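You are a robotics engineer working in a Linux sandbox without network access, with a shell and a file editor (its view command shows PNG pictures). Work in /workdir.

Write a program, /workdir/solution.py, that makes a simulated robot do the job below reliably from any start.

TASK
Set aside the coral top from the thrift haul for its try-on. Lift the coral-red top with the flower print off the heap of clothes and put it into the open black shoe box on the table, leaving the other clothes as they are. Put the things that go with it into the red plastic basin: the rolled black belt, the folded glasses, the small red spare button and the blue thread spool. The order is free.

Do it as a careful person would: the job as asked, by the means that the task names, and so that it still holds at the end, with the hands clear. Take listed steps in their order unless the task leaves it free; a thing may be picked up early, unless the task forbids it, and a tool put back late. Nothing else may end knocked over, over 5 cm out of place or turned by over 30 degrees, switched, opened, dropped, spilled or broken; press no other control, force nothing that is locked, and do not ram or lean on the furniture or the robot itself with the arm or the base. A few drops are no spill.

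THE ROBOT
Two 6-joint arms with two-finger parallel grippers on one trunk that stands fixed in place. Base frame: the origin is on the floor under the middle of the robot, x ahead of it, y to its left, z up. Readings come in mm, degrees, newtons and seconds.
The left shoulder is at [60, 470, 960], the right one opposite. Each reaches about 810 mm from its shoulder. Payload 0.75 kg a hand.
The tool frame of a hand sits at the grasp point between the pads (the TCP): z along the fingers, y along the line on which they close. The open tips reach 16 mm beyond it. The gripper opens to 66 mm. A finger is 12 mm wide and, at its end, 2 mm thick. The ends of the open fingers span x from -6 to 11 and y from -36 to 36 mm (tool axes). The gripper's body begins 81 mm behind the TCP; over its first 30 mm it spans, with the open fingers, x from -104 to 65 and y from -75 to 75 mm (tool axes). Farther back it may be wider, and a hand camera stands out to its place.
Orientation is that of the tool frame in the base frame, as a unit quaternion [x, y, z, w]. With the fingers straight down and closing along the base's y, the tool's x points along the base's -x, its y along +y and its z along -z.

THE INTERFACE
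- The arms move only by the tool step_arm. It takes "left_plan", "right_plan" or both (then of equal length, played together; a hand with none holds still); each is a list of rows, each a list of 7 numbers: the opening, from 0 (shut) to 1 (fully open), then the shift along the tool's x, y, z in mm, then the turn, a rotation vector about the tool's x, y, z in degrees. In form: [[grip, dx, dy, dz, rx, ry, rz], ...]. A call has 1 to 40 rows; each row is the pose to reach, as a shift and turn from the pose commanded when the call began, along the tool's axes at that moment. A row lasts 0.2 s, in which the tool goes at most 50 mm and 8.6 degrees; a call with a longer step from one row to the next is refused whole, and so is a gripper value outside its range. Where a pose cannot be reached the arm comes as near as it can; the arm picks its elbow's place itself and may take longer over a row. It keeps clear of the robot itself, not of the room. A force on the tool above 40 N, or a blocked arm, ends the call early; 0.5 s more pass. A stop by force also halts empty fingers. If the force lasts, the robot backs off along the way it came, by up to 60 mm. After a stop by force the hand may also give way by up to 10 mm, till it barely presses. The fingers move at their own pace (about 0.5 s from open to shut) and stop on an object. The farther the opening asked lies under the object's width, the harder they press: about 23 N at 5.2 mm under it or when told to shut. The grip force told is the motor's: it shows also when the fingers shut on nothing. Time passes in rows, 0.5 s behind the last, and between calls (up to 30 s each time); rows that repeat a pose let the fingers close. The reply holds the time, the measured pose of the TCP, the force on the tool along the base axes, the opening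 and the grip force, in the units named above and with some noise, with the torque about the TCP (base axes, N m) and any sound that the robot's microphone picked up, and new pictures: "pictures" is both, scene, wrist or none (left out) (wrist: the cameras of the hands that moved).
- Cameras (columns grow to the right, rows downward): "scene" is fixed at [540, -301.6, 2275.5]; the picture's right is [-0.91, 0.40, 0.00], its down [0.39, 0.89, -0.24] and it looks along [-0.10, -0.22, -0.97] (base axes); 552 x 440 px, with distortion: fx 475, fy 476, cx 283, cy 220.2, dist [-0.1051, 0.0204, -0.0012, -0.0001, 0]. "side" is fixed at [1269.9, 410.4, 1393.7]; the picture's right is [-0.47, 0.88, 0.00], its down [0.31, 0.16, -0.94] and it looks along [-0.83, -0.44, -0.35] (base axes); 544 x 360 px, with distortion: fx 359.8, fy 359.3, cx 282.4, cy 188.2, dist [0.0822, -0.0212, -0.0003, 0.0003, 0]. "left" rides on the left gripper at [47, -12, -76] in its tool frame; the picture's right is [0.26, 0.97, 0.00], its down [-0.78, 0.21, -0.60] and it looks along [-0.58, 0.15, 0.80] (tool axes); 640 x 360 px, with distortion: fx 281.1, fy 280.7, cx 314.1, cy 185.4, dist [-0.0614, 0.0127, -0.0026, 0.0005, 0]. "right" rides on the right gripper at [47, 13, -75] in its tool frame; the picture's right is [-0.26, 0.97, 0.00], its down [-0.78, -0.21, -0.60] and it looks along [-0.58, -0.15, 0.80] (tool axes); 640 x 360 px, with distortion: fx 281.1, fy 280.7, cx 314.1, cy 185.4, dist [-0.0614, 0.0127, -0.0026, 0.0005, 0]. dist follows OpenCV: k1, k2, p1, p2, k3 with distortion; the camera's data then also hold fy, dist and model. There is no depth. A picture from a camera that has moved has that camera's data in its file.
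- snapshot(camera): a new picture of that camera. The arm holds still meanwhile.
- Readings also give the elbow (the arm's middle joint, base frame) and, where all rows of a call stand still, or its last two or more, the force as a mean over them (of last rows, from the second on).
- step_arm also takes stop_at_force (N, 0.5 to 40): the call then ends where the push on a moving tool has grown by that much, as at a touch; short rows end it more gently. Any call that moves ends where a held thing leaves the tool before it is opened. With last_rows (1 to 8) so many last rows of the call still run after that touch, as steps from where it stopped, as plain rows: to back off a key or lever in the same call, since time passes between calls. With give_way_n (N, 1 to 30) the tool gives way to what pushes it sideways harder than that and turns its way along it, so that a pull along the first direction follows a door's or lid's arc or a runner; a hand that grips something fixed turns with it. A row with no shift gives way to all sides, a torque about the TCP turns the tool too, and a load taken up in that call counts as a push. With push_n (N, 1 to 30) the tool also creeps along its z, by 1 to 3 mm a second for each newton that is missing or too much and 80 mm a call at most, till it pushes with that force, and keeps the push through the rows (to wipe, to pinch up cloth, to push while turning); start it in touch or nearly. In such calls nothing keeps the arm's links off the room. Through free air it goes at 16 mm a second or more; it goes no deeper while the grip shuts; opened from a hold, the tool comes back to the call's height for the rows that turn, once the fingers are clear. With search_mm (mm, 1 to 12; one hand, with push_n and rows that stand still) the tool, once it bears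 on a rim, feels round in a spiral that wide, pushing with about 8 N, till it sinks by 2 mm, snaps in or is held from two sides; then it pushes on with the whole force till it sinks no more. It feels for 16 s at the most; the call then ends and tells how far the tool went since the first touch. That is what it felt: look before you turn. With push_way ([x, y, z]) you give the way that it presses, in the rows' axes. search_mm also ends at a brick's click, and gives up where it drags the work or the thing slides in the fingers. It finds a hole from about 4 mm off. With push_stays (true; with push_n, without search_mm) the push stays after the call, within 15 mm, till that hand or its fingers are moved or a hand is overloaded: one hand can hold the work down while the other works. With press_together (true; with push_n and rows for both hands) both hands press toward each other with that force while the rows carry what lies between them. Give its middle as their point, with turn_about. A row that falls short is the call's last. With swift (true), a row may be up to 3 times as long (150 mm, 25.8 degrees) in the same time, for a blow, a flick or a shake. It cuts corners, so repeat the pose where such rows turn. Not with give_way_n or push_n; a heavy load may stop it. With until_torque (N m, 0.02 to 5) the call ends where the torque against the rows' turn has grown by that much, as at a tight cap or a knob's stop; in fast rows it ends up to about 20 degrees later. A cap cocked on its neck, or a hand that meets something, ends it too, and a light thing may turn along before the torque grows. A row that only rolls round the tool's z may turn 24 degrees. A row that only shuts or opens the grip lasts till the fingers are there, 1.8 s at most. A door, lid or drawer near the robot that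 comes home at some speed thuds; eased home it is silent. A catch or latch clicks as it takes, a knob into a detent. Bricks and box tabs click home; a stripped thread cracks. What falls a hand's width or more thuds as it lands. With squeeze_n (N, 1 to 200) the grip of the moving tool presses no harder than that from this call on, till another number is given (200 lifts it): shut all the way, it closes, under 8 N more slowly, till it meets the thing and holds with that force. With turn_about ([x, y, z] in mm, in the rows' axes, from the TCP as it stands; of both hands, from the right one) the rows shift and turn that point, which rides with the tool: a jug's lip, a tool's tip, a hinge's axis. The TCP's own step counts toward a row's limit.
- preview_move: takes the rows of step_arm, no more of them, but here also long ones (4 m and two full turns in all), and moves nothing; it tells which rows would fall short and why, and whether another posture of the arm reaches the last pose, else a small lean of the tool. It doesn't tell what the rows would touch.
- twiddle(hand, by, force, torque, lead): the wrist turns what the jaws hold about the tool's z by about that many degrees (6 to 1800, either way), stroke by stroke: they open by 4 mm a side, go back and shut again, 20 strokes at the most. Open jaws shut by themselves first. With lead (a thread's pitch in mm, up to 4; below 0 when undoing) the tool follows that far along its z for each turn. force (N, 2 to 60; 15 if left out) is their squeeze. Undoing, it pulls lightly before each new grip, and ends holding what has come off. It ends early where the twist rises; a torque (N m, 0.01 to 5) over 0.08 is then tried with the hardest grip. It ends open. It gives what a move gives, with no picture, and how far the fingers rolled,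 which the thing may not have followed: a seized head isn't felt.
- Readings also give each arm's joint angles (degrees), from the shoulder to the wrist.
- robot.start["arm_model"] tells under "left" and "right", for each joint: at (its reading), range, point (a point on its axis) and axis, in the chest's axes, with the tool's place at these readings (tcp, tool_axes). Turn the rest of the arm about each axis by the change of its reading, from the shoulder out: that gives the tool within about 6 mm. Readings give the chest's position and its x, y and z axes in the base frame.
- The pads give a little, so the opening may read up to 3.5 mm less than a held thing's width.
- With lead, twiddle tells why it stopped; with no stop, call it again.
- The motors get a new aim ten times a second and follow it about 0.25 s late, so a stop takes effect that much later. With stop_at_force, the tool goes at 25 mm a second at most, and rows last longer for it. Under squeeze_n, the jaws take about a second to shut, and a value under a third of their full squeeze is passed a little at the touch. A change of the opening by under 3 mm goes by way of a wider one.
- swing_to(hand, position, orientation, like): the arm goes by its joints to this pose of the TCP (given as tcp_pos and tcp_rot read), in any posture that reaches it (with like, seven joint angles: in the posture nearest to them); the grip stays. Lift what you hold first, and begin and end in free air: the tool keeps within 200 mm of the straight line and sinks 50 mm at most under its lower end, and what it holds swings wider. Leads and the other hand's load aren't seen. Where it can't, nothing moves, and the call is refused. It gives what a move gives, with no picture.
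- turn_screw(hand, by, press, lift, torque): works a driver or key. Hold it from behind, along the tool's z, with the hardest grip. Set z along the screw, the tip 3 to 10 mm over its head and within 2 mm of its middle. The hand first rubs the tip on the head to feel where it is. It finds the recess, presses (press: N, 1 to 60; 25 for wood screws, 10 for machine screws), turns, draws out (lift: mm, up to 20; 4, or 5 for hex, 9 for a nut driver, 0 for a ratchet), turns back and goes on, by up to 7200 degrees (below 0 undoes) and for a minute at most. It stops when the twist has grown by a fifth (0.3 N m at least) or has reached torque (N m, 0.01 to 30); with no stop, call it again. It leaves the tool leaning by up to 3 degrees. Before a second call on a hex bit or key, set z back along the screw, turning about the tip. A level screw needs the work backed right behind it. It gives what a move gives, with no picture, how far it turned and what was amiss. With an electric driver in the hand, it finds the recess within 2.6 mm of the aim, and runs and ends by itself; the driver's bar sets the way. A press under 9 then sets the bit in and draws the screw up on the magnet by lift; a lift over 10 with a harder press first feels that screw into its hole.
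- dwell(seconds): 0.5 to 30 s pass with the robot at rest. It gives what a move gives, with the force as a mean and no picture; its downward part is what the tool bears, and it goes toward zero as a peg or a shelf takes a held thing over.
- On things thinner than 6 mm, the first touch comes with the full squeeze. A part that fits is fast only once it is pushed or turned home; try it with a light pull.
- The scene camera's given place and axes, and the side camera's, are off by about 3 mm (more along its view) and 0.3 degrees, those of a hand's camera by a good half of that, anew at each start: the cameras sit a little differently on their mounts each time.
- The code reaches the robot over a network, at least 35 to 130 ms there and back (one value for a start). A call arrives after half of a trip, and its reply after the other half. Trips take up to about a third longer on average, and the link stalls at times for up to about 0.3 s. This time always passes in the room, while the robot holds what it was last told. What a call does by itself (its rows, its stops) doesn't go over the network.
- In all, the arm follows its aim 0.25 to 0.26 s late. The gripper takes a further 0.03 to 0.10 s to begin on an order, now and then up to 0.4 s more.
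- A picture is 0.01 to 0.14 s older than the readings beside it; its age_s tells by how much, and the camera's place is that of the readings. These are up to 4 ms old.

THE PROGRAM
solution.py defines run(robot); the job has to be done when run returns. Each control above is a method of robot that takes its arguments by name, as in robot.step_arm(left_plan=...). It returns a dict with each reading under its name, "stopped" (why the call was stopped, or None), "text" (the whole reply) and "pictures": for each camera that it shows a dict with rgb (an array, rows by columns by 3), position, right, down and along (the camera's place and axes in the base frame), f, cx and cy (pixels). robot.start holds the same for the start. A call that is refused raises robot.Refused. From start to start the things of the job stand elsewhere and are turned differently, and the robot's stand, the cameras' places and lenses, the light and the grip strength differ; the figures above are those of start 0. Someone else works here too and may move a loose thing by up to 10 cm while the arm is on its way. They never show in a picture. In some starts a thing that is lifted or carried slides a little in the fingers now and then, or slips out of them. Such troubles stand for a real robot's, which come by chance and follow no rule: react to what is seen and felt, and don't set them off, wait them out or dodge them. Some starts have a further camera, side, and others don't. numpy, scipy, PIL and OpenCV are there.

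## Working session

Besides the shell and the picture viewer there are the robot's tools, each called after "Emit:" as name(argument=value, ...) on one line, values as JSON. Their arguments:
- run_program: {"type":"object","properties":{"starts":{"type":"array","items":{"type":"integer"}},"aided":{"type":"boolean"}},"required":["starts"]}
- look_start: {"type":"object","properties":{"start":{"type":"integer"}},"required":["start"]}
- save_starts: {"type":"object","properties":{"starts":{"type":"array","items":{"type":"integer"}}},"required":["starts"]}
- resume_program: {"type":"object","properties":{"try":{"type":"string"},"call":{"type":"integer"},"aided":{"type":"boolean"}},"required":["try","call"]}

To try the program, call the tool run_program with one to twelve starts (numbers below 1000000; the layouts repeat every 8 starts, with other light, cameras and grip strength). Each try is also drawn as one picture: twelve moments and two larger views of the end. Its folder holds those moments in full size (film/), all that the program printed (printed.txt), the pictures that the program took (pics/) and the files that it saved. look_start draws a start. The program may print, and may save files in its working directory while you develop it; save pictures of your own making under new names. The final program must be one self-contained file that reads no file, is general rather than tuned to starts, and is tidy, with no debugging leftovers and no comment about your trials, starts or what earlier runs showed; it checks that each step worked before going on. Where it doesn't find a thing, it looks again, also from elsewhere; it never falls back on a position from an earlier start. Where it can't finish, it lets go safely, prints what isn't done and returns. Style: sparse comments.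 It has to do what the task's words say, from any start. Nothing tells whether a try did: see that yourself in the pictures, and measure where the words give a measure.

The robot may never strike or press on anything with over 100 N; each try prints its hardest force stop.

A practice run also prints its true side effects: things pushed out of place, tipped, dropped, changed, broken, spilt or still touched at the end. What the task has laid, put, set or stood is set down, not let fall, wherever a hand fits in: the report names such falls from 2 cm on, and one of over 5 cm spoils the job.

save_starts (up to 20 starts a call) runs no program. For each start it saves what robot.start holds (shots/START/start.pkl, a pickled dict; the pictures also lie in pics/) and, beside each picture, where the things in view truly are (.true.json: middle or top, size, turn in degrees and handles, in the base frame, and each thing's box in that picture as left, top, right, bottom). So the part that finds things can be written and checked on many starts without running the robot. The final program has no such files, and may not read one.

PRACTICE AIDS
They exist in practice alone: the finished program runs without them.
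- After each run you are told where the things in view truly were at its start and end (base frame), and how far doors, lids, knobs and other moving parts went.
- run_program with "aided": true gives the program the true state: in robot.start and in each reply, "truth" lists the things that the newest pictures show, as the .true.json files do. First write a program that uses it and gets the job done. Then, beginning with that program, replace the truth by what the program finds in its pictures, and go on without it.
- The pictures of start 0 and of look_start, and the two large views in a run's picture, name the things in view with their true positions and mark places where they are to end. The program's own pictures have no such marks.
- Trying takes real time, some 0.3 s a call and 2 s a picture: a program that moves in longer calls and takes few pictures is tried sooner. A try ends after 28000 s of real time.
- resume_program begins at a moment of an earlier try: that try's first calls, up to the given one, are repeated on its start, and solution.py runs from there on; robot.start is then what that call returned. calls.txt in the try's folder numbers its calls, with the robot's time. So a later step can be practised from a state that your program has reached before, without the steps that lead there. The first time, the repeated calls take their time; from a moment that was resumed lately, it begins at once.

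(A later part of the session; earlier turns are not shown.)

Emit:
run_program(starts=[24,9,10,11,20,13,14,15], aided=true)

```text
start 24: the program ran to its end; ended at 280 s after 152 calls; force stops 0; side effects: none; picture: runs/018_start24/film.png
truly, at the start (base frame, mm): rolled belt middle [618.0, -369.0, 779.0], turned -38.0 degrees; red plastic basin middle [573.0, -743.0, 798.0], turned -135.0 degrees; folded glasses middle [542.0, -523.0, 781.0], turned -128.0 degrees; button middle [659.0, -653.0, 762.0], turned 99.0 degrees; thread spool middle [674.0, -583.0, 781.0], turned -72.0 degrees; coral print fleece top middle [44.0, -1079.0, 850.0], its own corners (two of the hem, then the upper outer ends) [[209.0, -1053.0, 842.0], [213.0, -1072.0, 830.0], [159.0, -1101.0, 851.0], [155.0, -1085.0, 853.0]], the middle of its top edge [48.0, -1196.0, 816.0], 33% lying open; shoe box middle [334.0, -714.0, 820.0], turned -136.0 degrees
truly, at the end (base frame, mm): rolled belt middle [548.0, -748.0, 783.0], turned 110.0 degrees; red plastic basin middle [570.0, -743.0, 798.0], turned -136.0 degrees; folded glasses middle [567.0, -749.0, 821.0], turned 141.0 degrees; button middle [609.0, -742.0, 766.0], turned -169.0 degrees; thread spool middle [603.0, -708.0, 785.0], turned -31.0 degrees; coral print fleece top middle [329.0, -734.0, 804.0], its own corners (two of the hem, then the upper outer ends) [[445.0, -710.0, 767.0], [434.0, -707.0, 768.0], [392.0, -711.0, 770.0], [369.0, -684.0, 776.0]], the middle of its top edge [280.0, -783.0, 770.0], 25% lying open; shoe box middle [336.0, -712.0, 820.0], turned -136.0 degrees
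Done.

start 9: the program ran to its end; ended at 525 s after 258 calls; force stops 1, the hardest at 40 N; side effects: none; picture: runs/018_start9/film.png
truly, at the start (base frame, mm): rolled belt middle [451.0, 739.0, 779.0], turned 119.0 degrees; red plastic basin middle [630.0, 480.0, 798.0], turned -90.0 degrees; folded glasses middle [400.0, 560.0, 781.0], turned 0.0 degrees; button middle [433.0, 640.0, 762.0], turned 0.0 degrees; thread spool middle [685.0, 719.0, 781.0], turned -166.0 degrees; coral print fleece top middle [494.0, -132.0, 850.0], its own corners (two of the hem, then the upper outer ends) [[592.0, 3.0, 842.0], [608.0, -8.0, 830.0], [591.0, -66.0, 851.0], [577.0, -58.0, 853.0]], the middle of its top edge [580.0, -212.0, 816.0], 33% lying open; shoe box middle [441.0, 332.0, 820.0], turned -91.0 degrees; white sleeveless blouse middle [466.0, -179.0, 778.0], its own corners (two of the hem, then the upper outer ends) [[645.0, 10.0, 761.0], [286.0, -31.0, 719.0], [313.0, -44.0, 784.0], [596.0, -19.0, 771.0]], the middle of its top edge [453.0, -56.0, 789.0], 56% lying open; navy vest top middle [456.0, -160.0, 772.0], its own corners (two of the hem, then the upper outer ends) [[274.0, -237.0, 684.0], [593.0, -330.0, 709.0], [557.0, -329.0, 762.0], [283.0, -231.0, 746.0]], the middle of its top edge [422.0, -262.0, 770.0], 58% lying open; taupe knitted tank middle [514.0, -127.0, 804.0], its own corners (two of the hem, then the upper outer ends) [[403.0, -258.0, 780.0], [411.0, -269.0, 794.0], [460.0, -238.0, 804.0], [448.0, -227.0, 807.0]], the middle of its top edge [590.0, -209.0, 823.0], 34% lying open; denim shorts middle [484.0, -105.0, 822.0], its own corners (two of the hem, then the upper outer ends) [[339.0, -230.0, 790.0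], [334.0, -226.0, 791.0], [432.0, 26.0, 805.0], [434.0, 26.0, 799.0]], the middle of its top edge [596.0, 20.0, 801.0], 51% lying open; yellow halter top middle [386.0, -74.0, 792.0], its own corners [[279.0, -43.0, 631.0], [275.0, -84.0, 631.0], [537.0, -214.0, 821.0], [557.0, 29.0, 844.0]], 99% lying open
truly, at the end (base frame, mm): rolled belt middle [647.0, 467.0, 785.0], turned 38.0 degrees; red plastic basin middle [630.0, 480.0, 798.0], turned -90.0 degrees; folded glasses middle [628.0, 478.0, 823.0], turned -8.0 degrees; button middle [652.0, 450.0, 766.0], turned -100.0 degrees; thread spool middle [656.0, 516.0, 785.0], turned -164.0 degrees; coral print fleece top middle [465.0, 318.0, 812.0], its own corners (two of the hem, then the upper outer ends) [[528.0, 380.0, 830.0], [577.0, 175.0, 859.0], [392.0, 183.0, 791.0], [378.0, 372.0, 768.0]], the middle of its top edge [436.0, 302.0, 769.0], 32% lying open; shoe box middle [441.0, 333.0, 820.0], turned -91.0 degrees; white sleeveless blouse middle [467.0, -181.0, 778.0], its own corners (two of the hem, then the upper outer ends) [[645.0, 10.0, 761.0], [285.0, -32.0, 719.0], [314.0, -47.0, 785.0], [596.0, -21.0, 770.0]], the middle of its top edge [454.0, -59.0, 789.0], 56% lying open; navy vest top middle [456.0, -160.0, 772.0], its own corners (two of the hem, then the upper outer ends) [[274.0, -236.0, 683.0], [593.0, -330.0, 708.0], [557.0, -330.0, 762.0], [283.0, -231.0, 746.0]], the middle of its top edge [422.0, -262.0, 770.0], 58% lying open; taupe knitted tank middle [516.0, -131.0, 805.0], its own corners (two of the hem, then the upper outer ends) [[405.0, -263.0, 780.0], [413.0, -274.0, 793.0], [462.0, -243.0, 804.0], [451.0, -232.0, 807.0]], the middle of its top edge [590.0, -214.0, 826.0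], 35% lying open; denim shorts middle [485.0, -110.0, 824.0], its own corners (two of the hem, then the upper outer ends) [[341.0, -234.0, 789.0], [336.0, -231.0, 790.0], [432.0, 21.0, 808.0], [433.0, 21.0, 802.0]], the middle of its top edge [595.0, 17.0, 803.0], 50% lying open; yellow halter top middle [386.0, -78.0, 794.0], its own corners [[280.0, -40.0, 633.0], [275.0, -84.0, 633.0], [538.0, -215.0, 824.0], [553.0, 26.0, 846.0]], 96% lying open
button: stopped in row 1 (left hand): the held thing left the tool; the commanded pose is now the measured one
belt: the fingers came down on it
belt: the fingers came down on it
belt: the fingers came down on it
glasses: it has moved
glasses: it has moved
glasses: it has moved
top: its edge is not where it was seen
top: its edge is not where it was seen
top: its edge is not where it was seen
top: its edge is not where it was seen
Not done: the top into the box.

start 10: the program ran to its end; ended at 262 s after 151 calls; force stops 0; side effects: none; picture: runs/018_start10/film.png
truly, at the start (base frame, mm): rolled belt middle [403.0, 705.0, 779.0], turned -155.0 degrees; red plastic basin middle [580.0, 430.0, 798.0], turned -90.0 degrees; folded glasses middle [350.0, 510.0, 781.0], turned 0.0 degrees; button middle [543.0, 608.0, 762.0], turned -79.0 degrees; thread spool middle [592.0, 606.0, 781.0], turned -99.0 degrees; coral print fleece top middle [444.0, -182.0, 850.0], its own corners (two of the hem, then the upper outer ends) [[542.0, -47.0, 842.0], [558.0, -58.0, 830.0], [541.0, -116.0, 851.0], [527.0, -108.0, 853.0]], the middle of its top edge [530.0, -262.0, 816.0], 33% lying open; shoe box middle [391.0, 282.0, 820.0], turned -91.0 degrees; white sleeveless blouse middle [416.0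, -229.0, 778.0], its own corners (two of the hem, then the upper outer ends) [[595.0, -40.0, 761.0], [236.0, -81.0, 719.0], [263.0, -94.0, 784.0], [546.0, -69.0, 771.0]], the middle of its top edge [403.0, -106.0, 789.0], 56% lying open; navy vest top middle [406.0, -210.0, 772.0], its own corners (two of the hem, then the upper outer ends) [[224.0, -287.0, 684.0], [543.0, -380.0, 709.0], [507.0, -379.0, 762.0], [233.0, -281.0, 746.0]], the middle of its top edge [372.0, -312.0, 770.0], 58% lying open; taupe knitted tank middle [464.0, -177.0, 804.0], its own corners (two of the hem, then the upper outer ends) [[353.0, -308.0, 780.0], [361.0, -319.0, 794.0], [410.0, -288.0, 804.0], [398.0, -277.0, 807.0]], the middle of its top edge [540.0, -259.0, 823.0], 34% lying open; denim shorts middle [434.0, -155.0, 822.0], its own corners (two of the hem, then the upper outer ends) [[289.0, -280.0, 790.0], [284.0, -276.0, 791.0], [382.0, -24.0, 805.0], [384.0, -24.0, 799.0]], the middle of its top edge [546.0, -30.0, 801.0], 51% lying open; yellow halter top middle [336.0, -124.0, 792.0], its own corners [[229.0, -93.0, 631.0], [225.0, -134.0, 631.0], [487.0, -264.0, 821.0], [507.0, -21.0, 844.0]], 99% lying open
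truly, at the end (base frame, mm): rolled belt middle [565.0, 415.0, 783.0], turned 135.0 degrees; red plastic basin middle [580.0, 429.0, 798.0], turned -90.0 degrees; folded glasses middle [577.0, 421.0, 821.0], turned 0.0 degrees; button middle [609.0, 460.0, 766.0], turned 152.0 degrees; thread spool middle [573.0, 474.0, 785.0], turned -178.0 degrees; coral print fleece top middle [376.0, 275.0, 800.0], its own corners (two of the hem, then the upper outer ends) [[469.0, 310.0, 813.0], [469.0, 179.0, 846.0], [349.0, 137.0, 809.0], [331.0, 354.0, 767.0]], the middle of its top edge [340.0, 245.0, 769.0], 31% lying open; shoe box middle [389.0, 286.0, 820.0], turned -91.0 degrees; white sleeveless blouse middle [417.0, -231.0, 778.0], its own corners (two of the hem, then the upper outer ends) [[595.0, -40.0, 761.0], [235.0, -82.0, 720.0], [264.0, -96.0, 785.0], [546.0, -70.0, 771.0]], the middle of its top edge [404.0, -108.0, 789.0], 56% lying open; navy vest top middle [406.0, -210.0, 772.0], its own corners (two of the hem, then the upper outer ends) [[224.0, -286.0, 684.0], [543.0, -379.0, 708.0], [507.0, -380.0, 762.0], [233.0, -281.0, 746.0]], the middle of its top edge [372.0, -312.0, 770.0], 58% lying open; taupe knitted tank middle [467.0, -180.0, 805.0], its own corners (two of the hem, then the upper outer ends) [[355.0, -312.0, 780.0], [363.0, -323.0, 793.0], [412.0, -292.0, 804.0], [401.0, -281.0, 807.0]], the middle of its top edge [541.0, -262.0, 826.0], 36% lying open; denim shorts middle [435.0, -159.0, 824.0], its own corners (two of the hem, then the upper outer ends) [[291.0, -283.0, 789.0], [286.0, -280.0, 790.0], [382.0, -28.0, 808.0], [384.0, -28.0, 802.0]], the middle of its top edge [546.0, -32.0, 802.0], 50% lying open; yellow halter top middle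 [337.0, -128.0, 794.0], its own corners [[229.0, -90.0, 633.0], [225.0, -135.0, 633.0], [489.0, -268.0, 824.0], [506.0, -24.0, 845.0]], 98% lying open
Done.

start 11: the program ran to its end; ended at 227 s after 151 calls; force stops 0; side effects: none; picture: runs/018_start11/film.png
truly, at the start (base frame, mm): rolled belt middle [418.0, 770.0, 779.0], turned 33.0 degrees; red plastic basin middle [672.0, 644.0, 798.0], turned -45.0 degrees; folded glasses middle [378.0, 612.0, 781.0], turned -66.0 degrees; button middle [540.0, 591.0, 762.0], turned 20.0 degrees; thread spool middle [610.0, 820.0, 781.0], turned 63.0 degrees; coral print fleece top middle [1008.0, 114.0, 850.0], its own corners (two of the hem, then the upper outer ends) [[982.0, 280.0, 842.0], [1001.0, 283.0, 830.0], [1030.0, 230.0, 851.0], [1015.0, 226.0, 853.0]], the middle of its top edge [1125.0, 119.0, 816.0], 33% lying open; shoe box middle [643.0, 405.0, 820.0], turned -46.0 degrees
truly, at the end (base frame, mm): rolled belt middle [680.0, 658.0, 784.0], turned -32.0 degrees; red plastic basin middle [671.0, 643.0, 798.0], turned -45.0 degrees; folded glasses middle [667.0, 654.0, 823.0], turned -167.0 degrees; button middle [711.0, 644.0, 766.0], turned 51.0 degrees; thread spool middle [697.0, 608.0, 785.0], turned -7.0 degrees; coral print fleece top middle [1008.0, 114.0, 850.0], its own corners (two of the hem, then the upper outer ends) [[982.0, 280.0, 842.0], [1001.0, 283.0, 830.0], [1030.0, 230.0, 851.0], [1015.0, 226.0, 853.0]], the middle of its top edge [1125.0, 119.0, 816.0], 33% lying open; shoe box middle [643.0, 405.0, 820.0], turned -46.0 degrees
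belt: it is not in the fingers
the top lies 63 mm beyond the reach of the arm
Not done: the top into the box.

start 20: the program ran to its end; ended at 751 s after 387 calls; force stops 0; side effects: button was dropped, not set down; button was let fall 10 cm into its place; picture: runs/018_start20/film.png
truly, at the start (base frame, mm): rolled belt middle [443.0, 727.0, 779.0], turned 94.0 degrees; red plastic basin middle [630.0, 480.0, 798.0], turned -90.0 degrees; folded glasses middle [400.0, 560.0, 781.0], turned 0.0 degrees; button middle [535.0, 629.0, 762.0], turned 142.0 degrees; thread spool middle [641.0, 704.0, 781.0], turned 20.0 degrees; coral print fleece top middle [494.0, -132.0, 850.0], its own corners (two of the hem, then the upper outer ends) [[592.0, 3.0, 842.0], [608.0, -8.0, 830.0], [591.0, -66.0, 851.0], [577.0, -58.0, 853.0]], the middle of its top edge [580.0, -212.0, 816.0], 33% lying open; shoe box middle [441.0, 332.0, 820.0], turned -91.0 degrees; white sleeveless blouse middle [466.0, -179.0, 778.0], its own corners (two of the hem, then the upper outer ends) [[645.0, 10.0, 761.0], [286.0, -31.0, 719.0], [313.0, -44.0, 784.0], [596.0, -19.0, 771.0]], the middle of its top edge [453.0, -56.0, 789.0], 56% lying open; navy vest top middle [456.0, -160.0, 772.0], its own corners (two of the hem, then the upper outer ends) [[274.0, -237.0, 684.0], [593.0, -330.0, 709.0], [557.0, -329.0, 762.0], [283.0, -231.0, 746.0]], the middle of its top edge [422.0, -262.0, 770.0], 58% lying open; taupe knitted tank middle [514.0, -127.0, 804.0], its own corners (two of the hem, then the upper outer ends) [[403.0, -258.0, 780.0], [411.0, -269.0, 794.0], [460.0, -238.0, 804.0], [448.0, -227.0, 807.0]], the middle of its top edge [590.0, -209.0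, 823.0], 34% lying open; denim shorts middle [484.0, -105.0, 822.0], its own corners (two of the hem, then the upper outer ends) [[339.0, -230.0, 790.0], [334.0, -226.0, 791.0], [432.0, 26.0, 805.0], [434.0, 26.0, 799.0]], the middle of its top edge [596.0, 20.0, 801.0], 51% lying open; yellow halter top middle [386.0, -74.0, 792.0], its own corners [[279.0, -43.0, 631.0], [275.0, -84.0, 631.0], [537.0, -214.0, 821.0], [557.0, 29.0, 844.0]], 99% lying open
truly, at the end (base frame, mm): rolled belt middle [641.0, 457.0, 783.0], turned 22.0 degrees; red plastic basin middle [631.0, 477.0, 798.0], turned -89.0 degrees; folded glasses middle [630.0, 471.0, 821.0], turned 41.0 degrees; button middle [593.0, 570.0, 762.0], turned 125.0 degrees; thread spool middle [641.0, 704.0, 781.0], turned 20.0 degrees; coral print fleece top middle [482.0, -135.0, 844.0], its own corners (two of the hem, then the upper outer ends) [[532.0, 16.0, 850.0], [589.0, -3.0, 845.0], [590.0, -65.0, 851.0], [579.0, -58.0, 853.0]], the middle of its top edge [586.0, -211.0, 813.0], 34% lying open; shoe box middle [442.0, 336.0, 821.0], turned -91.0 degrees; white sleeveless blouse middle [469.0, -180.0, 778.0], its own corners (two of the hem, then the upper outer ends) [[645.0, 11.0, 761.0], [285.0, -30.0, 720.0], [322.0, -45.0, 789.0], [598.0, -19.0, 770.0]], the middle of its top edge [460.0, -58.0, 789.0], 55% lying open; navy vest top middle [456.0, -160.0, 771.0], its own corners (two of the hem, then the upper outer ends) [[274.0, -236.0, 683.0], [593.0, -330.0, 708.0], [557.0, -329.0, 762.0], [283.0, -230.0, 745.0]], the middle of its top edge [422.0, -262.0, 769.0], 58% lying open; taupe knitted tank middle [522.0, -128.0, 804.0], its own corners (two of the hem, then the upper outer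 ends) [[412.0, -259.0, 781.0], [420.0, -270.0, 793.0], [470.0, -240.0, 803.0], [458.0, -229.0, 806.0]], the middle of its top edge [599.0, -209.0, 824.0], 33% lying open; denim shorts middle [491.0, -107.0, 822.0], its own corners (two of the hem, then the upper outer ends) [[348.0, -228.0, 789.0], [343.0, -225.0, 791.0], [434.0, 22.0, 808.0], [435.0, 21.0, 802.0]], the middle of its top edge [597.0, 21.0, 799.0], 49% lying open; yellow halter top middle [391.0, -76.0, 794.0], its own corners [[279.0, -38.0, 641.0], [276.0, -77.0, 640.0], [545.0, -215.0, 820.0], [552.0, 30.0, 848.0]], 96% lying open
button: stopped in row 11 (left hand): the held thing left the tool; the commanded pose is now the measured one
button: the hand has no way to it
button: the hand has no way to it
spool: it is nowhere to be seen
spool: it is nowhere to be seen
spool: it is nowhere to be seen
button: the hand has no way to it
button: the hand has no way to it
button: the hand has no way to it
spool: it is nowhere to be seen
spool: it is nowhere to be seen
spool: it is nowhere to be seen
button: the hand has no way to it
button: the hand has no way to it
button: the hand has no way to it
spool: it is nowhere to be seen
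spool: it is nowhere to be seen
spool: it is nowhere to be seen
top: it is not in the fingers
top: it is not in the fingers
top: it is not in the fingers
top: it is not in the fingers
top: it is not in the fingers
Not done: the button into the basin, the spool into the basin, the top into the box.

start 13: the program ran to its end; ended at 711 s after 376 calls; force stops 0; side effects: none; picture: runs/018_start13/film.png
truly, at the start (base frame, mm): rolled belt middle [670.0, -415.0, 779.0], turned -133.0 degrees; red plastic basin middle [573.0, -743.0, 798.0], turned -135.0 degrees; folded glasses middle [462.0, -460.0, 781.0], turned -148.0 degrees; button middle [523.0, -615.0, 762.0], turned -93.0 degrees; thread spool middle [640.0, -568.0, 781.0], turned 60.0 degrees; coral print fleece top middle [44.0, -1079.0, 850.0], its own corners (two of the hem, then the upper outer ends) [[209.0, -1053.0, 842.0], [213.0, -1072.0, 830.0], [159.0, -1101.0, 851.0], [155.0, -1085.0, 853.0]], the middle of its top edge [48.0, -1196.0, 816.0], 33% lying open; shoe box middle [334.0, -714.0, 820.0], turned -136.0 degrees
truly, at the end (base frame, mm): rolled belt middle [559.0, -727.0, 827.0], turned -172.0 degrees; red plastic basin middle [571.0, -752.0, 798.0], turned -138.0 degrees; folded glasses middle [570.0, -751.0, 793.0], turned 51.0 degrees; button middle [520.0, -607.0, 771.0], turned -109.0 degrees; thread spool middle [559.0, -702.0, 786.0], turned 179.0 degrees; coral print fleece top middle [321.0, -753.0, 821.0], its own corners (two of the hem, then the upper outer ends) [[450.0, -680.0, 788.0], [323.0, -895.0, 793.0], [260.0, -709.0, 769.0], [360.0, -697.0, 786.0]], the middle of its top edge [287.0, -698.0, 784.0], 30% lying open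; shoe box middle [335.0, -712.0, 820.0], turned -136.0 degrees
button: it is not in the fingers
button: it is nowhere to be seen
button: it is nowhere to be seen
belt: the fingers came down on it
belt: the fingers came down on it
belt: the fingers came down on it
button: it is nowhere to be seen
button: it is nowhere to be seen
button: it is nowhere to be seen
button: it is nowhere to be seen
button: it is nowhere to be seen
button: it is nowhere to be seen
Not done: the button into the basin.

start 14: the program ran to its end; ended at 292 s after 165 calls; force stops 0; side effects: none; picture: runs/018_start14/film.png
truly, at the start (base frame, mm): rolled belt middle [498.0, 774.0, 779.0], turned -178.0 degrees; red plastic basin middle [630.0, 480.0, 798.0], turned -90.0 degrees; folded glasses middle [392.0, 561.0, 781.0], turned -2.0 degrees; button middle [584.0, 600.0, 762.0], turned 169.0 degrees; thread spool middle [594.0, 744.0, 781.0], turned 68.0 degrees; coral print fleece top middle [494.0, -132.0, 850.0], its own corners (two of the hem, then the upper outer ends) [[592.0, 3.0, 842.0], [608.0, -8.0, 830.0], [591.0, -66.0, 851.0], [577.0, -58.0, 853.0]], the middle of its top edge [580.0, -212.0, 816.0], 33% lying open; shoe box middle [441.0, 332.0, 820.0], turned -91.0 degrees; white sleeveless blouse middle [466.0, -179.0, 778.0], its own corners (two of the hem, then the upper outer ends) [[645.0, 10.0, 761.0], [286.0, -31.0, 719.0], [313.0, -44.0, 784.0], [596.0, -19.0, 771.0]], the middle of its top edge [453.0, -56.0, 789.0], 56% lying open; navy vest top middle [456.0, -160.0, 772.0], its own corners (two of the hem, then the upper outer ends) [[274.0, -237.0, 684.0], [593.0, -330.0, 709.0], [557.0, -329.0, 762.0], [283.0, -231.0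, 746.0]], the middle of its top edge [422.0, -262.0, 770.0], 58% lying open; taupe knitted tank middle [514.0, -127.0, 804.0], its own corners (two of the hem, then the upper outer ends) [[403.0, -258.0, 780.0], [411.0, -269.0, 794.0], [460.0, -238.0, 804.0], [448.0, -227.0, 807.0]], the middle of its top edge [590.0, -209.0, 823.0], 34% lying open; denim shorts middle [484.0, -105.0, 822.0], its own corners (two of the hem, then the upper outer ends) [[339.0, -230.0, 790.0], [334.0, -226.0, 791.0], [432.0, 26.0, 805.0], [434.0, 26.0, 799.0]], the middle of its top edge [596.0, 20.0, 801.0], 51% lying open; yellow halter top middle [386.0, -74.0, 792.0], its own corners [[279.0, -43.0, 631.0], [275.0, -84.0, 631.0], [537.0, -214.0, 821.0], [557.0, 29.0, 844.0]], 99% lying open
truly, at the end (base frame, mm): rolled belt middle [647.0, 494.0, 783.0], turned -37.0 degrees; red plastic basin middle [630.0, 479.0, 798.0], turned -90.0 degrees; folded glasses middle [628.0, 486.0, 822.0], turned -1.0 degrees; button middle [655.0, 448.0, 766.0], turned 180.0 degrees; thread spool middle [614.0, 437.0, 785.0], turned -78.0 degrees; coral print fleece top middle [440.0, 354.0, 805.0], its own corners (two of the hem, then the upper outer ends) [[530.0, 481.0, 774.0], [472.0, 476.0, 770.0], [452.0, 453.0, 780.0], [354.0, 420.0, 796.0]], the middle of its top edge [448.0, 317.0, 769.0], 24% lying open; shoe box middle [442.0, 333.0, 821.0], turned -91.0 degrees; white sleeveless blouse middle [466.0, -180.0, 778.0], its own corners (two of the hem, then the upper outer ends) [[645.0, 10.0, 761.0], [286.0, -32.0, 719.0], [311.0, -45.0, 784.0], [596.0, -19.0, 771.0]], the middle of its top edge [454.0, -56.0, 789.0], 56% lying open; navy vest top middle [456.0, -160.0, 772.0],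 its own corners (two of the hem, then the upper outer ends) [[274.0, -236.0, 684.0], [593.0, -329.0, 708.0], [557.0, -330.0, 762.0], [283.0, -231.0, 746.0]], the middle of its top edge [422.0, -262.0, 770.0], 58% lying open; taupe knitted tank middle [515.0, -128.0, 806.0], its own corners (two of the hem, then the upper outer ends) [[403.0, -259.0, 780.0], [412.0, -271.0, 794.0], [461.0, -239.0, 805.0], [449.0, -229.0, 808.0]], the middle of its top edge [588.0, -211.0, 826.0], 33% lying open; denim shorts middle [484.0, -107.0, 824.0], its own corners (two of the hem, then the upper outer ends) [[339.0, -230.0, 790.0], [334.0, -226.0, 791.0], [432.0, 24.0, 807.0], [433.0, 24.0, 801.0]], the middle of its top edge [595.0, 19.0, 802.0], 51% lying open; yellow halter top middle [382.0, -73.0, 793.0], its own corners [[280.0, -42.0, 630.0], [275.0, -85.0, 631.0], [537.0, -198.0, 826.0], [545.0, 31.0, 849.0]], 93% lying open
spool: it is not in the fingers
Done.

start 15: the program ran to its end; ended at 313 s after 177 calls; force stops 0; side effects: none; picture: runs/018_start15/film.png
truly, at the start (base frame, mm): rolled belt middle [582.0, -432.0, 779.0], turned -24.0 degrees; red plastic basin middle [573.0, -743.0, 798.0], turned -135.0 degrees; folded glasses middle [460.0, -530.0, 781.0], turned 136.0 degrees; button middle [655.0, -637.0, 762.0], turned 33.0 degrees; thread spool middle [664.0, -520.0, 781.0], turned 166.0 degrees; coral print fleece top middle [44.0, -1079.0, 850.0], its own corners (two of the hem, then the upper outer ends) [[209.0, -1053.0, 842.0], [213.0, -1072.0, 830.0], [159.0, -1101.0, 851.0], [155.0, -1085.0, 853.0]], the middle of its top edge [48.0, -1196.0, 816.0], 33% lying open; shoe box middle [334.0, -714.0, 820.0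], turned -136.0 degrees
truly, at the end (base frame, mm): rolled belt middle [591.0, -742.0, 783.0], turned -81.0 degrees; red plastic basin middle [576.0, -743.0, 798.0], turned -133.0 degrees; folded glasses middle [579.0, -739.0, 821.0], turned -61.0 degrees; button middle [573.0, -782.0, 766.0], turned 16.0 degrees; thread spool middle [540.0, -765.0, 785.0], turned -3.0 degrees; coral print fleece top middle [315.0, -729.0, 805.0], its own corners (two of the hem, then the upper outer ends) [[437.0, -688.0, 770.0], [431.0, -715.0, 768.0], [389.0, -733.0, 774.0], [363.0, -701.0, 768.0]], the middle of its top edge [293.0, -757.0, 770.0], 24% lying open; shoe box middle [336.0, -713.0, 820.0], turned -136.0 degrees
belt: it has moved
Done.
```

```bash
cd /workdir && cat w/ev.py; sed -n 1,140p runs/018_start9/out.txt | cut -c1-190
```

```text
"""ev.py run pattern before after [maxcount]"""
import sys,re,glob
run,pat,b,a=sys.argv[1],sys.argv[2],int(sys.argv[3]),int(sys.argv[4]); mx=int(sys.argv[5]) if len(sys.argv)>5 else 99
for f in sorted(glob.glob(f'/workdir/runs/{run}/out.txt')):
    L=[re.sub(r'np\.(float|int)\d+','',re.sub(r' +',' ',l.rstrip())).replace('[ ','[').replace('. ',' ').replace('.]',']') for l in open(f) if ' snap ' not in l]
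    L=[re.sub(r'(\d\.\d\d)\d+',r'\1',l)[:175] for l in L]
    hits=[i for i,l in enumerate(L) if re.search(pat,l)][:mx]
    keep=sorted({j for i in hits for j in range(max(i-b,0),min(i+a+1,len(L)))})
    if keep: print('==',f.split('/')[-2])
    for j in keep: print(L[j])
variant {}
  #1 snap scene
  #2 n11 t4 p=389,471,1032 miss=-1.3,-0.5,1.8 lag=-1,-1,5 F=3,-1,8 g=66.0/0  
  #3 n6 t5 p=379,557,1027 miss=-0.0,0.6,-3.3 lag=-1,-1,2 F=-1,-2,4 g=66.0/0  
  #4 n6 t7 p=345,638,1027 miss=0.1,2.4,-3.1 lag=0,0,-1 F=-7,-6,-6 g=66.0/0  
  #5 n7 t9 p=293,705,1029 miss=0.5,0.7,-1.3 lag=3,-0,-8 F=11,10,6 g=66.0/0  
  #6 snap scene
  #7 n9 t12 p=405,744,967 miss=-1.1,1.7,-3.4 lag=-1,-1,-3 F=-16,-11,-4 g=66.0/0  
  #8 n12 t15 p=405,671,961 miss=-1.1,0.1,0.8 lag=0,0,-9 F=13,8,2 g=66.0/0  
  #9 n8 t18 p=547,702,957 miss=-1.3,1.7,-2.9 lag=-2,1,-4 F=-22,-9,-6 g=66.0/0  
  #10 n9 t20 p=514,595,971 miss=0.6,1.7,0.9 lag=-1,1,-1 F=-20,-5,-6 g=66.0/0  
  #11 n11 t23 p=540,473,1003 miss=-0.5,1.6,3.2 lag=1,1,-13 F=24,2,5 g=66.0/0  
cal 971 [ 0.1  1.4 -1.4  2.5 -0.8  4.9]
basin [626.4 472.2 760. ] 0.6376666 [635.5 476.9 760. ] 0.4977313 3.2414913
box [451.9 331.7 760. ] 88.5 0.38268805
spot button (array([439.8, 640.5, 760. ]), 0, 'flat', np.float32(0.6376904), np.float32(6.3150625))
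spot belt (array([468.4, 724.9, 760. ]), 0, 'flat', np.float32(0.7418887), np.float32(6.089834))
spot spool (array([692.3, 714.2, 760. ]), 0, 'flat', np.float32(0.33548218), np.float32(3.9858513))
spot glasses (array([407.8, 559.5, 760. ]), np.float64(-1.5), 'flat', np.float32(0.5650212), np.float32(3.5966492))
  #12 n14 t56 p=353,622,906 miss=-0.1,-1.3,0.6 lag=2,-2,4 F=2,0,8 g=66.0/0 SLOW 28 
  #13 n5 t58 p=423,613,902 miss=-1.9,1.5,-2.7 lag=-2,-1,-2 F=-15,-4,-3 g=66.0/0  
  #14 snap scene
box still [0.6 1.1 0. ] 0.4361369 2.0
basin still [-0.4  0.   0. ] 0.6633868 1.0179292
inspect button [438.  640.6 760. ] 0 flat 0.6800289 2.0
plan button pick 3.4377287071787834 [ 24.5 416.7 777.2   5.8  -8.1  35.5] total 4.452625134558716 release [ 24. -32.   5.] [ -2.6 602.  782.2  -6.1  -7.9 -37.4]
  #15 n12 t61 p=444,640,809 miss=4.5,-3.3,-1.3 lag=5,-1,2 F=4,1,6 g=33.0/0  
check [-3.6  2.1  0. ] 0.7462411 0.9977581
  #16 n3 t62 p=438,641,801 miss=0.1,-2.4,0.8 lag=5,-3,3 F=4,0,6 g=33.0/0  
  #17 n3 t64 p=436,642,791 miss=-1.9,-1.2,-1.1 lag=-3,-6,-1 F=-12,-6,6 g=33.0/0  
  #18 n3 t65 p=437,643,784 miss=-1.2,-0.8,0.8 lag=-4,-6,-0 F=-13,-6,8 g=32.9/0  
  #19 n2 t66 p=437,643,784 miss= lag=-3,-6,2 F=-15,-6,12 g=32.5/0  
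  #20 n2 t67 p=438,643,784 miss= lag=-3,-6,4 F=-18,-8,17 g=32.1/0  
  #21 n2 t68 p=439,643,783 miss= lag=-2,-6,7 F=-14,-8,21 g=31.8/0  
touch [ 0.7 -0.   6.2]
at grip [ 0.7 -0.   6.2]
  #22 snap left
   PEEK before grip button:[433, 640, 762] y0.0 t0 z[760.0, 764.0]
  #23 n1 t69 p=439,644,784 miss= lag=-1,-6,7 F=0,0,5 g=24.6/0  STOP stopped in row 1 (left hand): the force on the tool passed its limit at 40 N (the readings are from after the stop); the c
  #24 n1 t70 p=440,644,784 miss= lag=0,0,0 F=-3,0,-1 g=21.1/2  STOP stopped in row 1 (left hand): the held thing left the tool; the commanded pose is now the measured one
button: stopped in row 1 (left hand): the held thing left the tool; the commanded pose is now the measured one
  #25 n1 t72 p=440,644,784 miss= lag=0,0,0 F=-3,0,-0 g=35.1/0  
  #26 n10 t74 p=438,642,891 miss=-1.6,-2.0,0.6 lag=-5,-2,-12 F=-2,-1,-11 g=35.1/0  
  #27 n12 t77 p=353,621,907 miss=0.8,-2.9,1.9 lag=2,-1,-3 F=13,6,-3 g=66.0/0  
  #28 n6 t79 p=420,611,905 miss=-2.8,-1.1,-0.0 lag=-2,-1,1 F=-10,-4,-1 g=66.0/0  
  #29 snap scene
box still [0.7 1.2 0. ] 0.43632272 2.0
basin still [-0.3  0.1  0. ] 0.6752044 1.0162628
inspect button [440.4 639.5 760. ] 0 flat 0.67074585 2.0
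plan button pick 3.337059701984602 [ 24.2 418.5 777.2   5.8  -8.1  35.8] total 4.351956129364535 release [ 24. -32.   5.] [ -2.6 602.  782.2  -6.1  -7.9 -37.4]
  #30 n12 t83 p=444,642,811 miss=2.0,-0.2,1.4 lag=4,0,6 F=5,2,7 g=33.0/0  
check [-3.3  2.3  0. ] 0.7519555 1.0
  #31 n3 t84 p=441,642,802 miss=0.9,-0.3,0.3 lag=4,-0,6 F=2,-1,5 g=33.0/0  
  #32 n3 t86 p=441,642,793 miss=0.4,-0.5,0.3 lag=3,-1,6 F=1,-0,6 g=33.0/0  
  #33 n3 t87 p=441,643,784 miss=0.8,0.9,1.0 lag=4,0,7 F=6,0,8 g=32.9/0  
  #34 n2 t88 p=441,644,784 miss= lag=4,0,9 F=1,-0,12 g=33.0/0  
  #35 n2 t89 p=441,643,784 miss= lag=4,0,11 F=-1,-2,17 g=33.3/1  
  #36 n2 t90 p=442,643,783 miss= lag=4,0,13 F=-4,-4,20 g=33.5/1  
touch [1.3 1.  6.1]
at grip [1.3 1.  6.1]
  #37 snap left
   PEEK before grip button:[435, 639, 762] y0.0 t0 z[760.0, 764.0]
  #38 n1 t92 p=441,644,783 miss= lag=4,1,13 F=-0,-2,24 g=23.4/7  
  #39 n1 t97 p=441,645,783 miss= lag=4,1,13 F=-4,-2,22 g=23.0/5  
  #40 snap left
   PEEK gripped button:[435, 639, 762] y0.0 t0 z[760.0, 764.0]
  #41 n6 t99 p=440,642,827 miss=-1.1,-2.3,-1.1 lag=-4,-3,-11 F=-1,-1,-9 g=20.1/6  
  #42 snap left
   PEEK lifted button:[435, 636, 805] y-1.0 t0 z[803.0, 807.0]
plan button pick 3.337059701984602 [ 24.5 418.8 783.4   5.8  -8.1  35.5] total 3.5766225841032924 release [ 24. -32.   5.] [ -2.6 603.2 788.4  -6.1  -7.9 -37.4]
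  #43 n21 t104 p=662,443,888 miss=-0.9,1.1,4.6 lag=-2,3,2 F=-30,0,-4 g=20.1/6  
  #44 snap left
  #45 snap scene
box still [1.  0.1 0. ] 0.45448732 1.1257409
basin still [ 2.4 -1.1  0. ] 0.7572701 0.6568152
  #46 n5 t106 p=663,442,853 miss=0.3,-0.7,-1.3 lag=2,2,7 F=7,1,6 g=20.1/6  
  #47 n3 t108 p=663,442,842 miss=0.7,-0.3,0.0 lag=2,2,6 F=8,0,5 g=20.1/6  
  #48 n3 t109 p=662,442,832 miss=-0.4,0.0,0.3 lag=1,2,6 F=5,0,6 g=20.1/6  
  #49 n3 t110 p=664,442,821 miss=1.5,-0.5,0.4 lag=2,1,6 F=8,0,6 g=20.1/6  
  #50 n3 t111 p=664,442,812 miss=1.1,-0.5,1.4 lag=1,1,7 F=9,1,5 g=20.1/6  
  #51 n3 t112 p=664,442,799 miss=1.5,-0.2,-0.9 lag=1,0,5 F=9,-0,4 g=20.1/6  
  #52 n3 t114 p=663,443,787 miss=0.5,0.9,-1.7 lag=-0,1,2 F=-14,0,4 g=20.1/6  
release [ 0.5  0.9 -1.7] 0.0 [659.5 444.9 765. ]
  #53 snap left
   PEEK down button:[654, 450, 767] y-101.0 t1 z[765.0, 769.0] basin:[630, 480, 798] y-90.0 t0 z[760.0, 836.0]
  #54 n1 t115 p=663,443,786 miss= lag=-0,1,2 F=0,-0,4 g=29.1/0  
  #55 n10 t117 p=663,442,866 miss=-0.1,-1.3,4.3 lag=-5,0,-25 F=-5,-0,-10 g=29.1/0  
  #56 snap left
   PEEK left button:[654, 450, 766] y-101.0 t0 z[764.0, 768.0] basin:[630, 480, 798] y-90.0 t0 z[760.0, 836.0]
  #57 n17 t122 p=385,695,911 miss=-0.1,-1.8,6.1 lag=-0,-3,-6 F=14,10,0 g=66.0/0  
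  #58 n6 t124 p=455,695,907 miss=-2.6,0.9,1.8 lag=-3,-1,2 F=-16,-8,-2 g=66.0/0  
  #59 snap scene
box still [ 0.7 -0.   0. ] 0.42598486 2.0
basin still [0.1 0.4 0. ] 0.628808 1.0808355
inspect belt [466.6 725.9 760. ] 0 flat 0.7687898 1.8401842
plan belt pick 0.35030599531578754 [ 35. 463. 795.   0.  -0.  40.] total 2.3130135148470377 release [  0.1 -22.    5. ] [  1.3 583.  800.    0.   -0.  -11.1]
  #60 n14 t129 p=440,736,844 miss=1.0,0.6,0.3 lag=3,0,6 F=4,2,6 g=52.1/0  
check [-4.3  0.1  0. ] 0.71955127 0.63100076
  #61 n3 t130 p=439,736,835 miss=0.6,-0.9,0.2 lag=4,-0,6 F=4,2,5 g=52.1/0  
  #62 n3 t131 p=439,737,826 miss=0.8,0.5,0.8 lag=4,-0,7 F=3,1,5 g=52.1/0  
  #63 n3 t132 p=439,737,816 miss=0.5,0.7,0.4 lag=4,0,7 F=4,4,6 g=52.1/0  
  #64 n3 t134 p=439,738,811 miss=1.0,1.0,5.2 lag=5,1,12 F=5,2,15 g=51.5/0  
belt: the fingers came down on it
  #65 n1 t134 p=437,737,805 miss= lag=4,0,7 F=5,3,7 g=65.5/0  
  #66 n8 t137 p=436,736,890 miss=-1.7,-0.9,0.5 lag=-2,-4,-16 F=-1,-1,-9 g=65.5/0  
  #67 n12 t140 p=382,698,908 miss=-1.1,1.2,3.0 lag=-0,-0,-7 F=14,10,-1 g=65.5/0  
  #68 n6 t142 p=455,696,908 miss=-1.0,0.5,2.8 lag=-2,-0,2 F=-9,-4,-0 g=65.5/0  
  #69 snap scene
box still [ 0.7 -0.2  0. ] 0.42280477 2.0
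basin still [0.3 0.5 0. ] 0.6205498 1.0690192
inspect belt [471.9 728.  760. ] 0 flat 0.7748156 1.7321703
plan belt pick 0.3025167216550508 [ 35.  469.8 795.    0.   -0.   37. ] total 2.2652242411863006 release [  0.1 -22.    5. ] [  1.3 583.  800.    0.   -0.  -11.1]
  #70 n11 t147 p=446,739,843 miss=0.9,-0.1,-0.7 lag=3,-0,4 F=5,3,5 g=56.5/0  
check [-4.   0.4  0. ] 0.71545213 0.6413634
  #71 n3 t149 p=446,741,834 miss=1.7,0.3,0.4 lag=3,-1,4 F=0,-1,4 g=56.3/0  
  #72 n3 t150 p=445,741,826 miss=0.3,0.8,1.2 lag=3,0,5 F=5,3,6 g=53.1/0  
  #73 n3 t152 p=444,741,815 miss=-0.3,1.0,-0.4 lag=2,0,5 F=5,4,5 g=56.0/0  
  #74 n3 t154 p=445,741,808 miss=0.4,0.3,2.8 lag=1,-0,7 F=-5,-4,8 g=52.4/0  
  #75 n2 t155 p=446,740,807 miss=1.2,0.1,5.4 lag=1,1,12 F=-15,-9,16 g=51.8/0  
belt: the fingers came down on it
  #76 n1 t156 p=447,742,807 miss= lag=2,2,12 F=-7,-2,14 g=64.9/0  
  #77 n8 t158 p=446,740,889 miss=-0.4,-2.0,-0.8 lag=-4,-3,-18 F=-2,-2,-9 g=65.8/0  
  #78 n12 t161 p=389,701,908 miss=0.3,2.0,3.1 lag=0,1,-7 F=14,10,-1 g=65.8/0  
  #79 n6 t163 p=459,696,909 miss=-2.1,-1.6,3.7 lag=-4,-2,3 F=-16,-7,-3 g=65.8/0  
  #80 snap scene
box still [ 0.7 -0.4  0. ] 0.4246837 2.0
basin still [0.2 0.5 0. ] 0.62174976 1.0755887
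inspect belt [481.1 728.9 760. ] 0 flat 0.7785814 1.7174498
plan belt pick 0.2633528915222523 [ 34.5 479.3 795.    0.   -0.   34.5] total 2.2260604110535023 release [  0.1 -22.    5. ] [  1.3 583.  800.    0.   -0.  -11.1]
  #81 n12 t168 p=456,743,844 miss=0.8,1.8,0.1 lag=3,1,6 F=5,3,6 g=52.8/0  
check [-3.8  0.4  0. ] 0.73611045 0.61627495
  #82 n3 t169 p=455,743,835 miss=0.7,0.1,0.8 lag=3,1,7 F=4,4,6 g=52.8/0  
  #83 n3 t170 p=455,743,825 miss=0.4,0.1,-0.6 lag=3,0,6 F=5,2,6 g=52.8/0  
  #84 n3 t171 p=455,743,815 miss=0.6,0.1,-0.1 lag=2,-0,5 F=1,-0,5 g=52.8/0  
  #85 n3 t172 p=456,744,808 miss=2.2,1.5,3.0 lag=3,1,8 F=-1,-0,8 g=52.9/1  
  #86 n2 t173 p=457,744,807 miss=2.7,1.5,5.7 lag=4,3,14 F=-1,0,13 g=52.4/0  
  #87 n2 t174 p=457,744,807 miss=2.8,1.8,5.4 lag=7,5,19 F=6,6,18 g=52.2/0  
belt: the fingers came down on it
  #88 n1 t175 p=456,745,806 miss= lag=6,6,19 F=-7,-3,16 g=65.2/0  
  #89 n8 t178 p=455,743,891 miss=-1.4,-2.3,0.7 lag=-5,-3,-16 F=-3,-1,-10 g=66.0/0  
```

View /workdir/runs/018_start9/film.png

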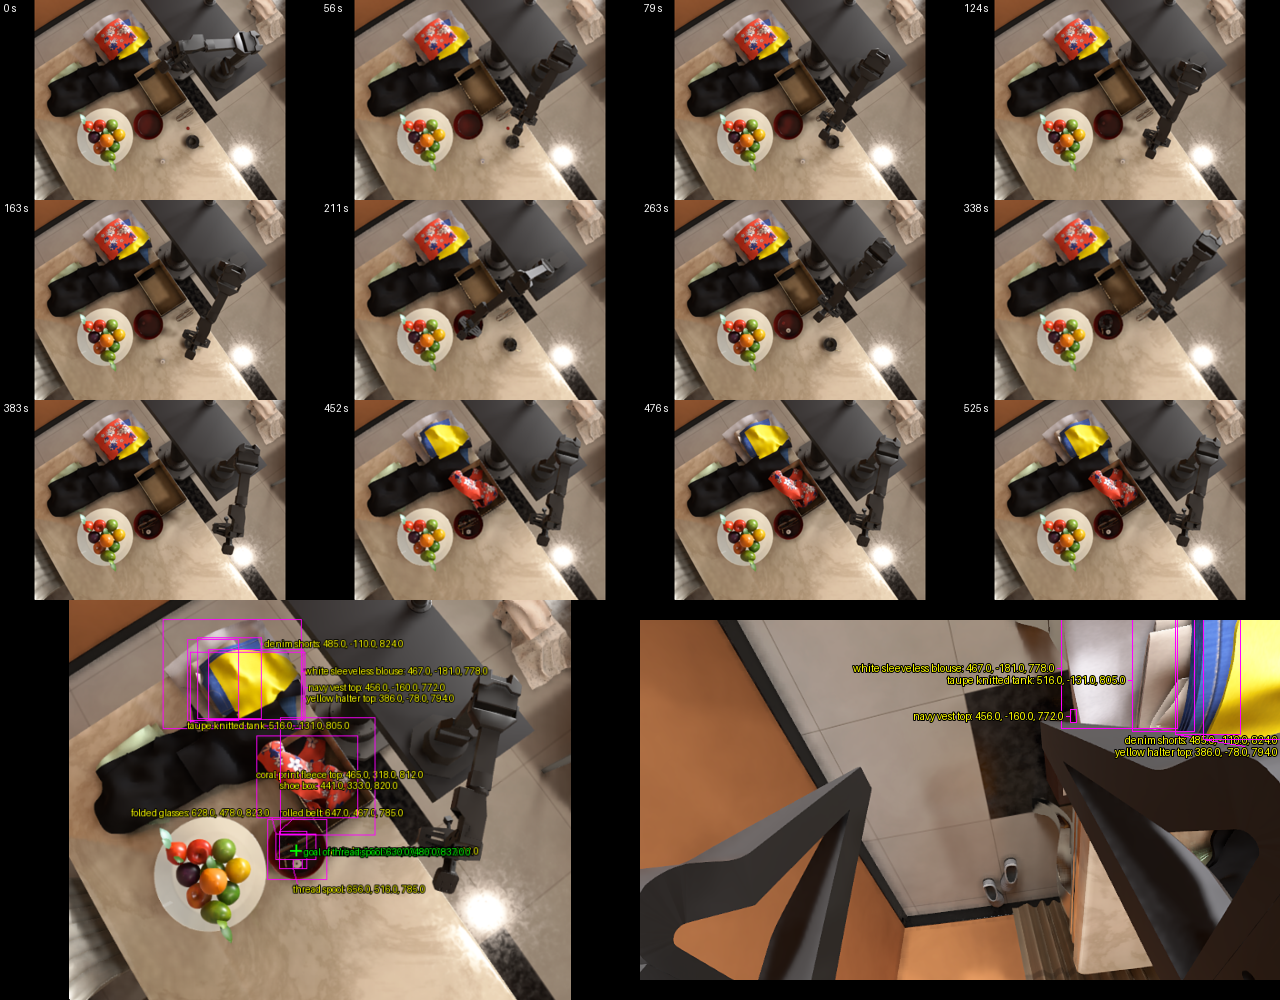

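```bash
cd /workdir && for d in runs/016_start* runs/017_start7 runs/018_start*; do echo "$(basename $d) | $(grep -m1 '^cal' $d/out.txt) | $(grep '^touch' $d/out.txt | tr -s ' ' | tr '\n' ' ') | $(grep '^check' $d/out.txt | head -5 | cut -d']' -f1 | cut -d'[' -f2 | awk '{printf "(%.0f,%.0f) ",$1,$2}')"; done
```

```text
016_start1 | cal 531 [ 0.3 -0.8 -1.2  4.2 -0.7 -4.4] | touch [-0.1 -0.5 -4.7]  | (1,-2) (1,0) (-1,0) (0,2) 
016_start2 | cal 1881 [0.1 0.3 0.2 1.3 5.3 2.9] | touch [ 2.2 -0.1 3.1]  | (-0,0) (16,-24) (-0,-0) (-0,0) (1,-1) 
016_start4 | cal 1294 [ 0.2 -0.2  1.2 -0.1 -2.3  1.1] | touch [1.1 0.7 1.1]  | (-0,-0) (0,1) (0,1) (22,-16) (0,0) 
016_start5 | cal 805 [-0.1  0.9  0.1 -0.6  2.6  2.5] | touch [ 2.1 -0.6 3. ]  | (-4,-2) (0,2) (0,-0) (1,3) 
016_start6 | cal 1298 [-0.3 -0.1  1.5  0.4 -2.5  0.6] | touch [1.3 0.3 0.3]  | (-0,-1) (1,0) (0,1) (1,0) 
016_start7 | cal 584 [ 0.2  0.4  4.1  0.6 -1.9  2.7] | touch [ 0.8 -0.1 2.6]  | (-2,-3) (2,-1) (-0,-0) (-1,-4) (-3,-1) 
017_start7 | cal 565 [ 0.3  0.4  4.1  0.5 -1.9  2.5] | touch [ 3. -0.2 3.2] touch [ 0.7 -0.4 2. ]  | (-3,-3) (0,3) (-0,2) (0,1) (-2,-2) 
018_start10 | cal 1498 [0.2 0.9 0.3 0.6 5.5 3.2] | touch [-0. 0.9 2.7]  | (-1,-0) (-1,0) (-1,-0) (1,-1) 
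018_start11 | cal 2034 [ 0.  -0.3  1.6  2.3  3.5 -0. ] | touch [ 2.3 0.4 -0. ]  | (2,1) (-0,-2) (1,-3) (-2,-2) (1,-2) 
018_start13 | cal 577 [-0.4 -2.4  0.4  2.8  2.2 -7.4] | touch [ 1.1 0.7 -4.5]  | (7,5) (1,-1) (2,-1) (1,-2) (-0,0) 
018_start14 | cal 864 [-0.2  0.3  1.4 -0.1 -2.8  3.2] | touch [ 0.6 -0.2 3.1]  | (2,-2) (1,-0) (-11,-24) (-0,1) (2,-1) 
018_start15 | cal 770 [ 0.2  0.4  4.   0.4 -2.   2.6] | touch [0.8 0.5 2.9]  | (-1,-2) (24,21) (1,-1) (0,1) (-2,-1) 
018_start20 | cal 1422 [ 0.2 -0.9  1.1  0.7 -2.3 -1.3] | touch [-2. -0. -1.4]  | (0,1) (-1,-1) (2,0) 
018_start24 | cal 538 [-0.1 -0.  -1.   0.5 -0.2 -0.2] | touch [-0.2 0. 0.5]  | (1,0) (1,1) (0,-0) (1,1) 
018_start9 | cal 971 [ 0.1  1.4 -1.4  2.5 -0.8  4.9] | touch [ 0.7 -0. 6.2] touch [1.3 1. 6.1]  | (-4,2) (-3,2) (-4,0) (-4,0) (-4,0) 
```

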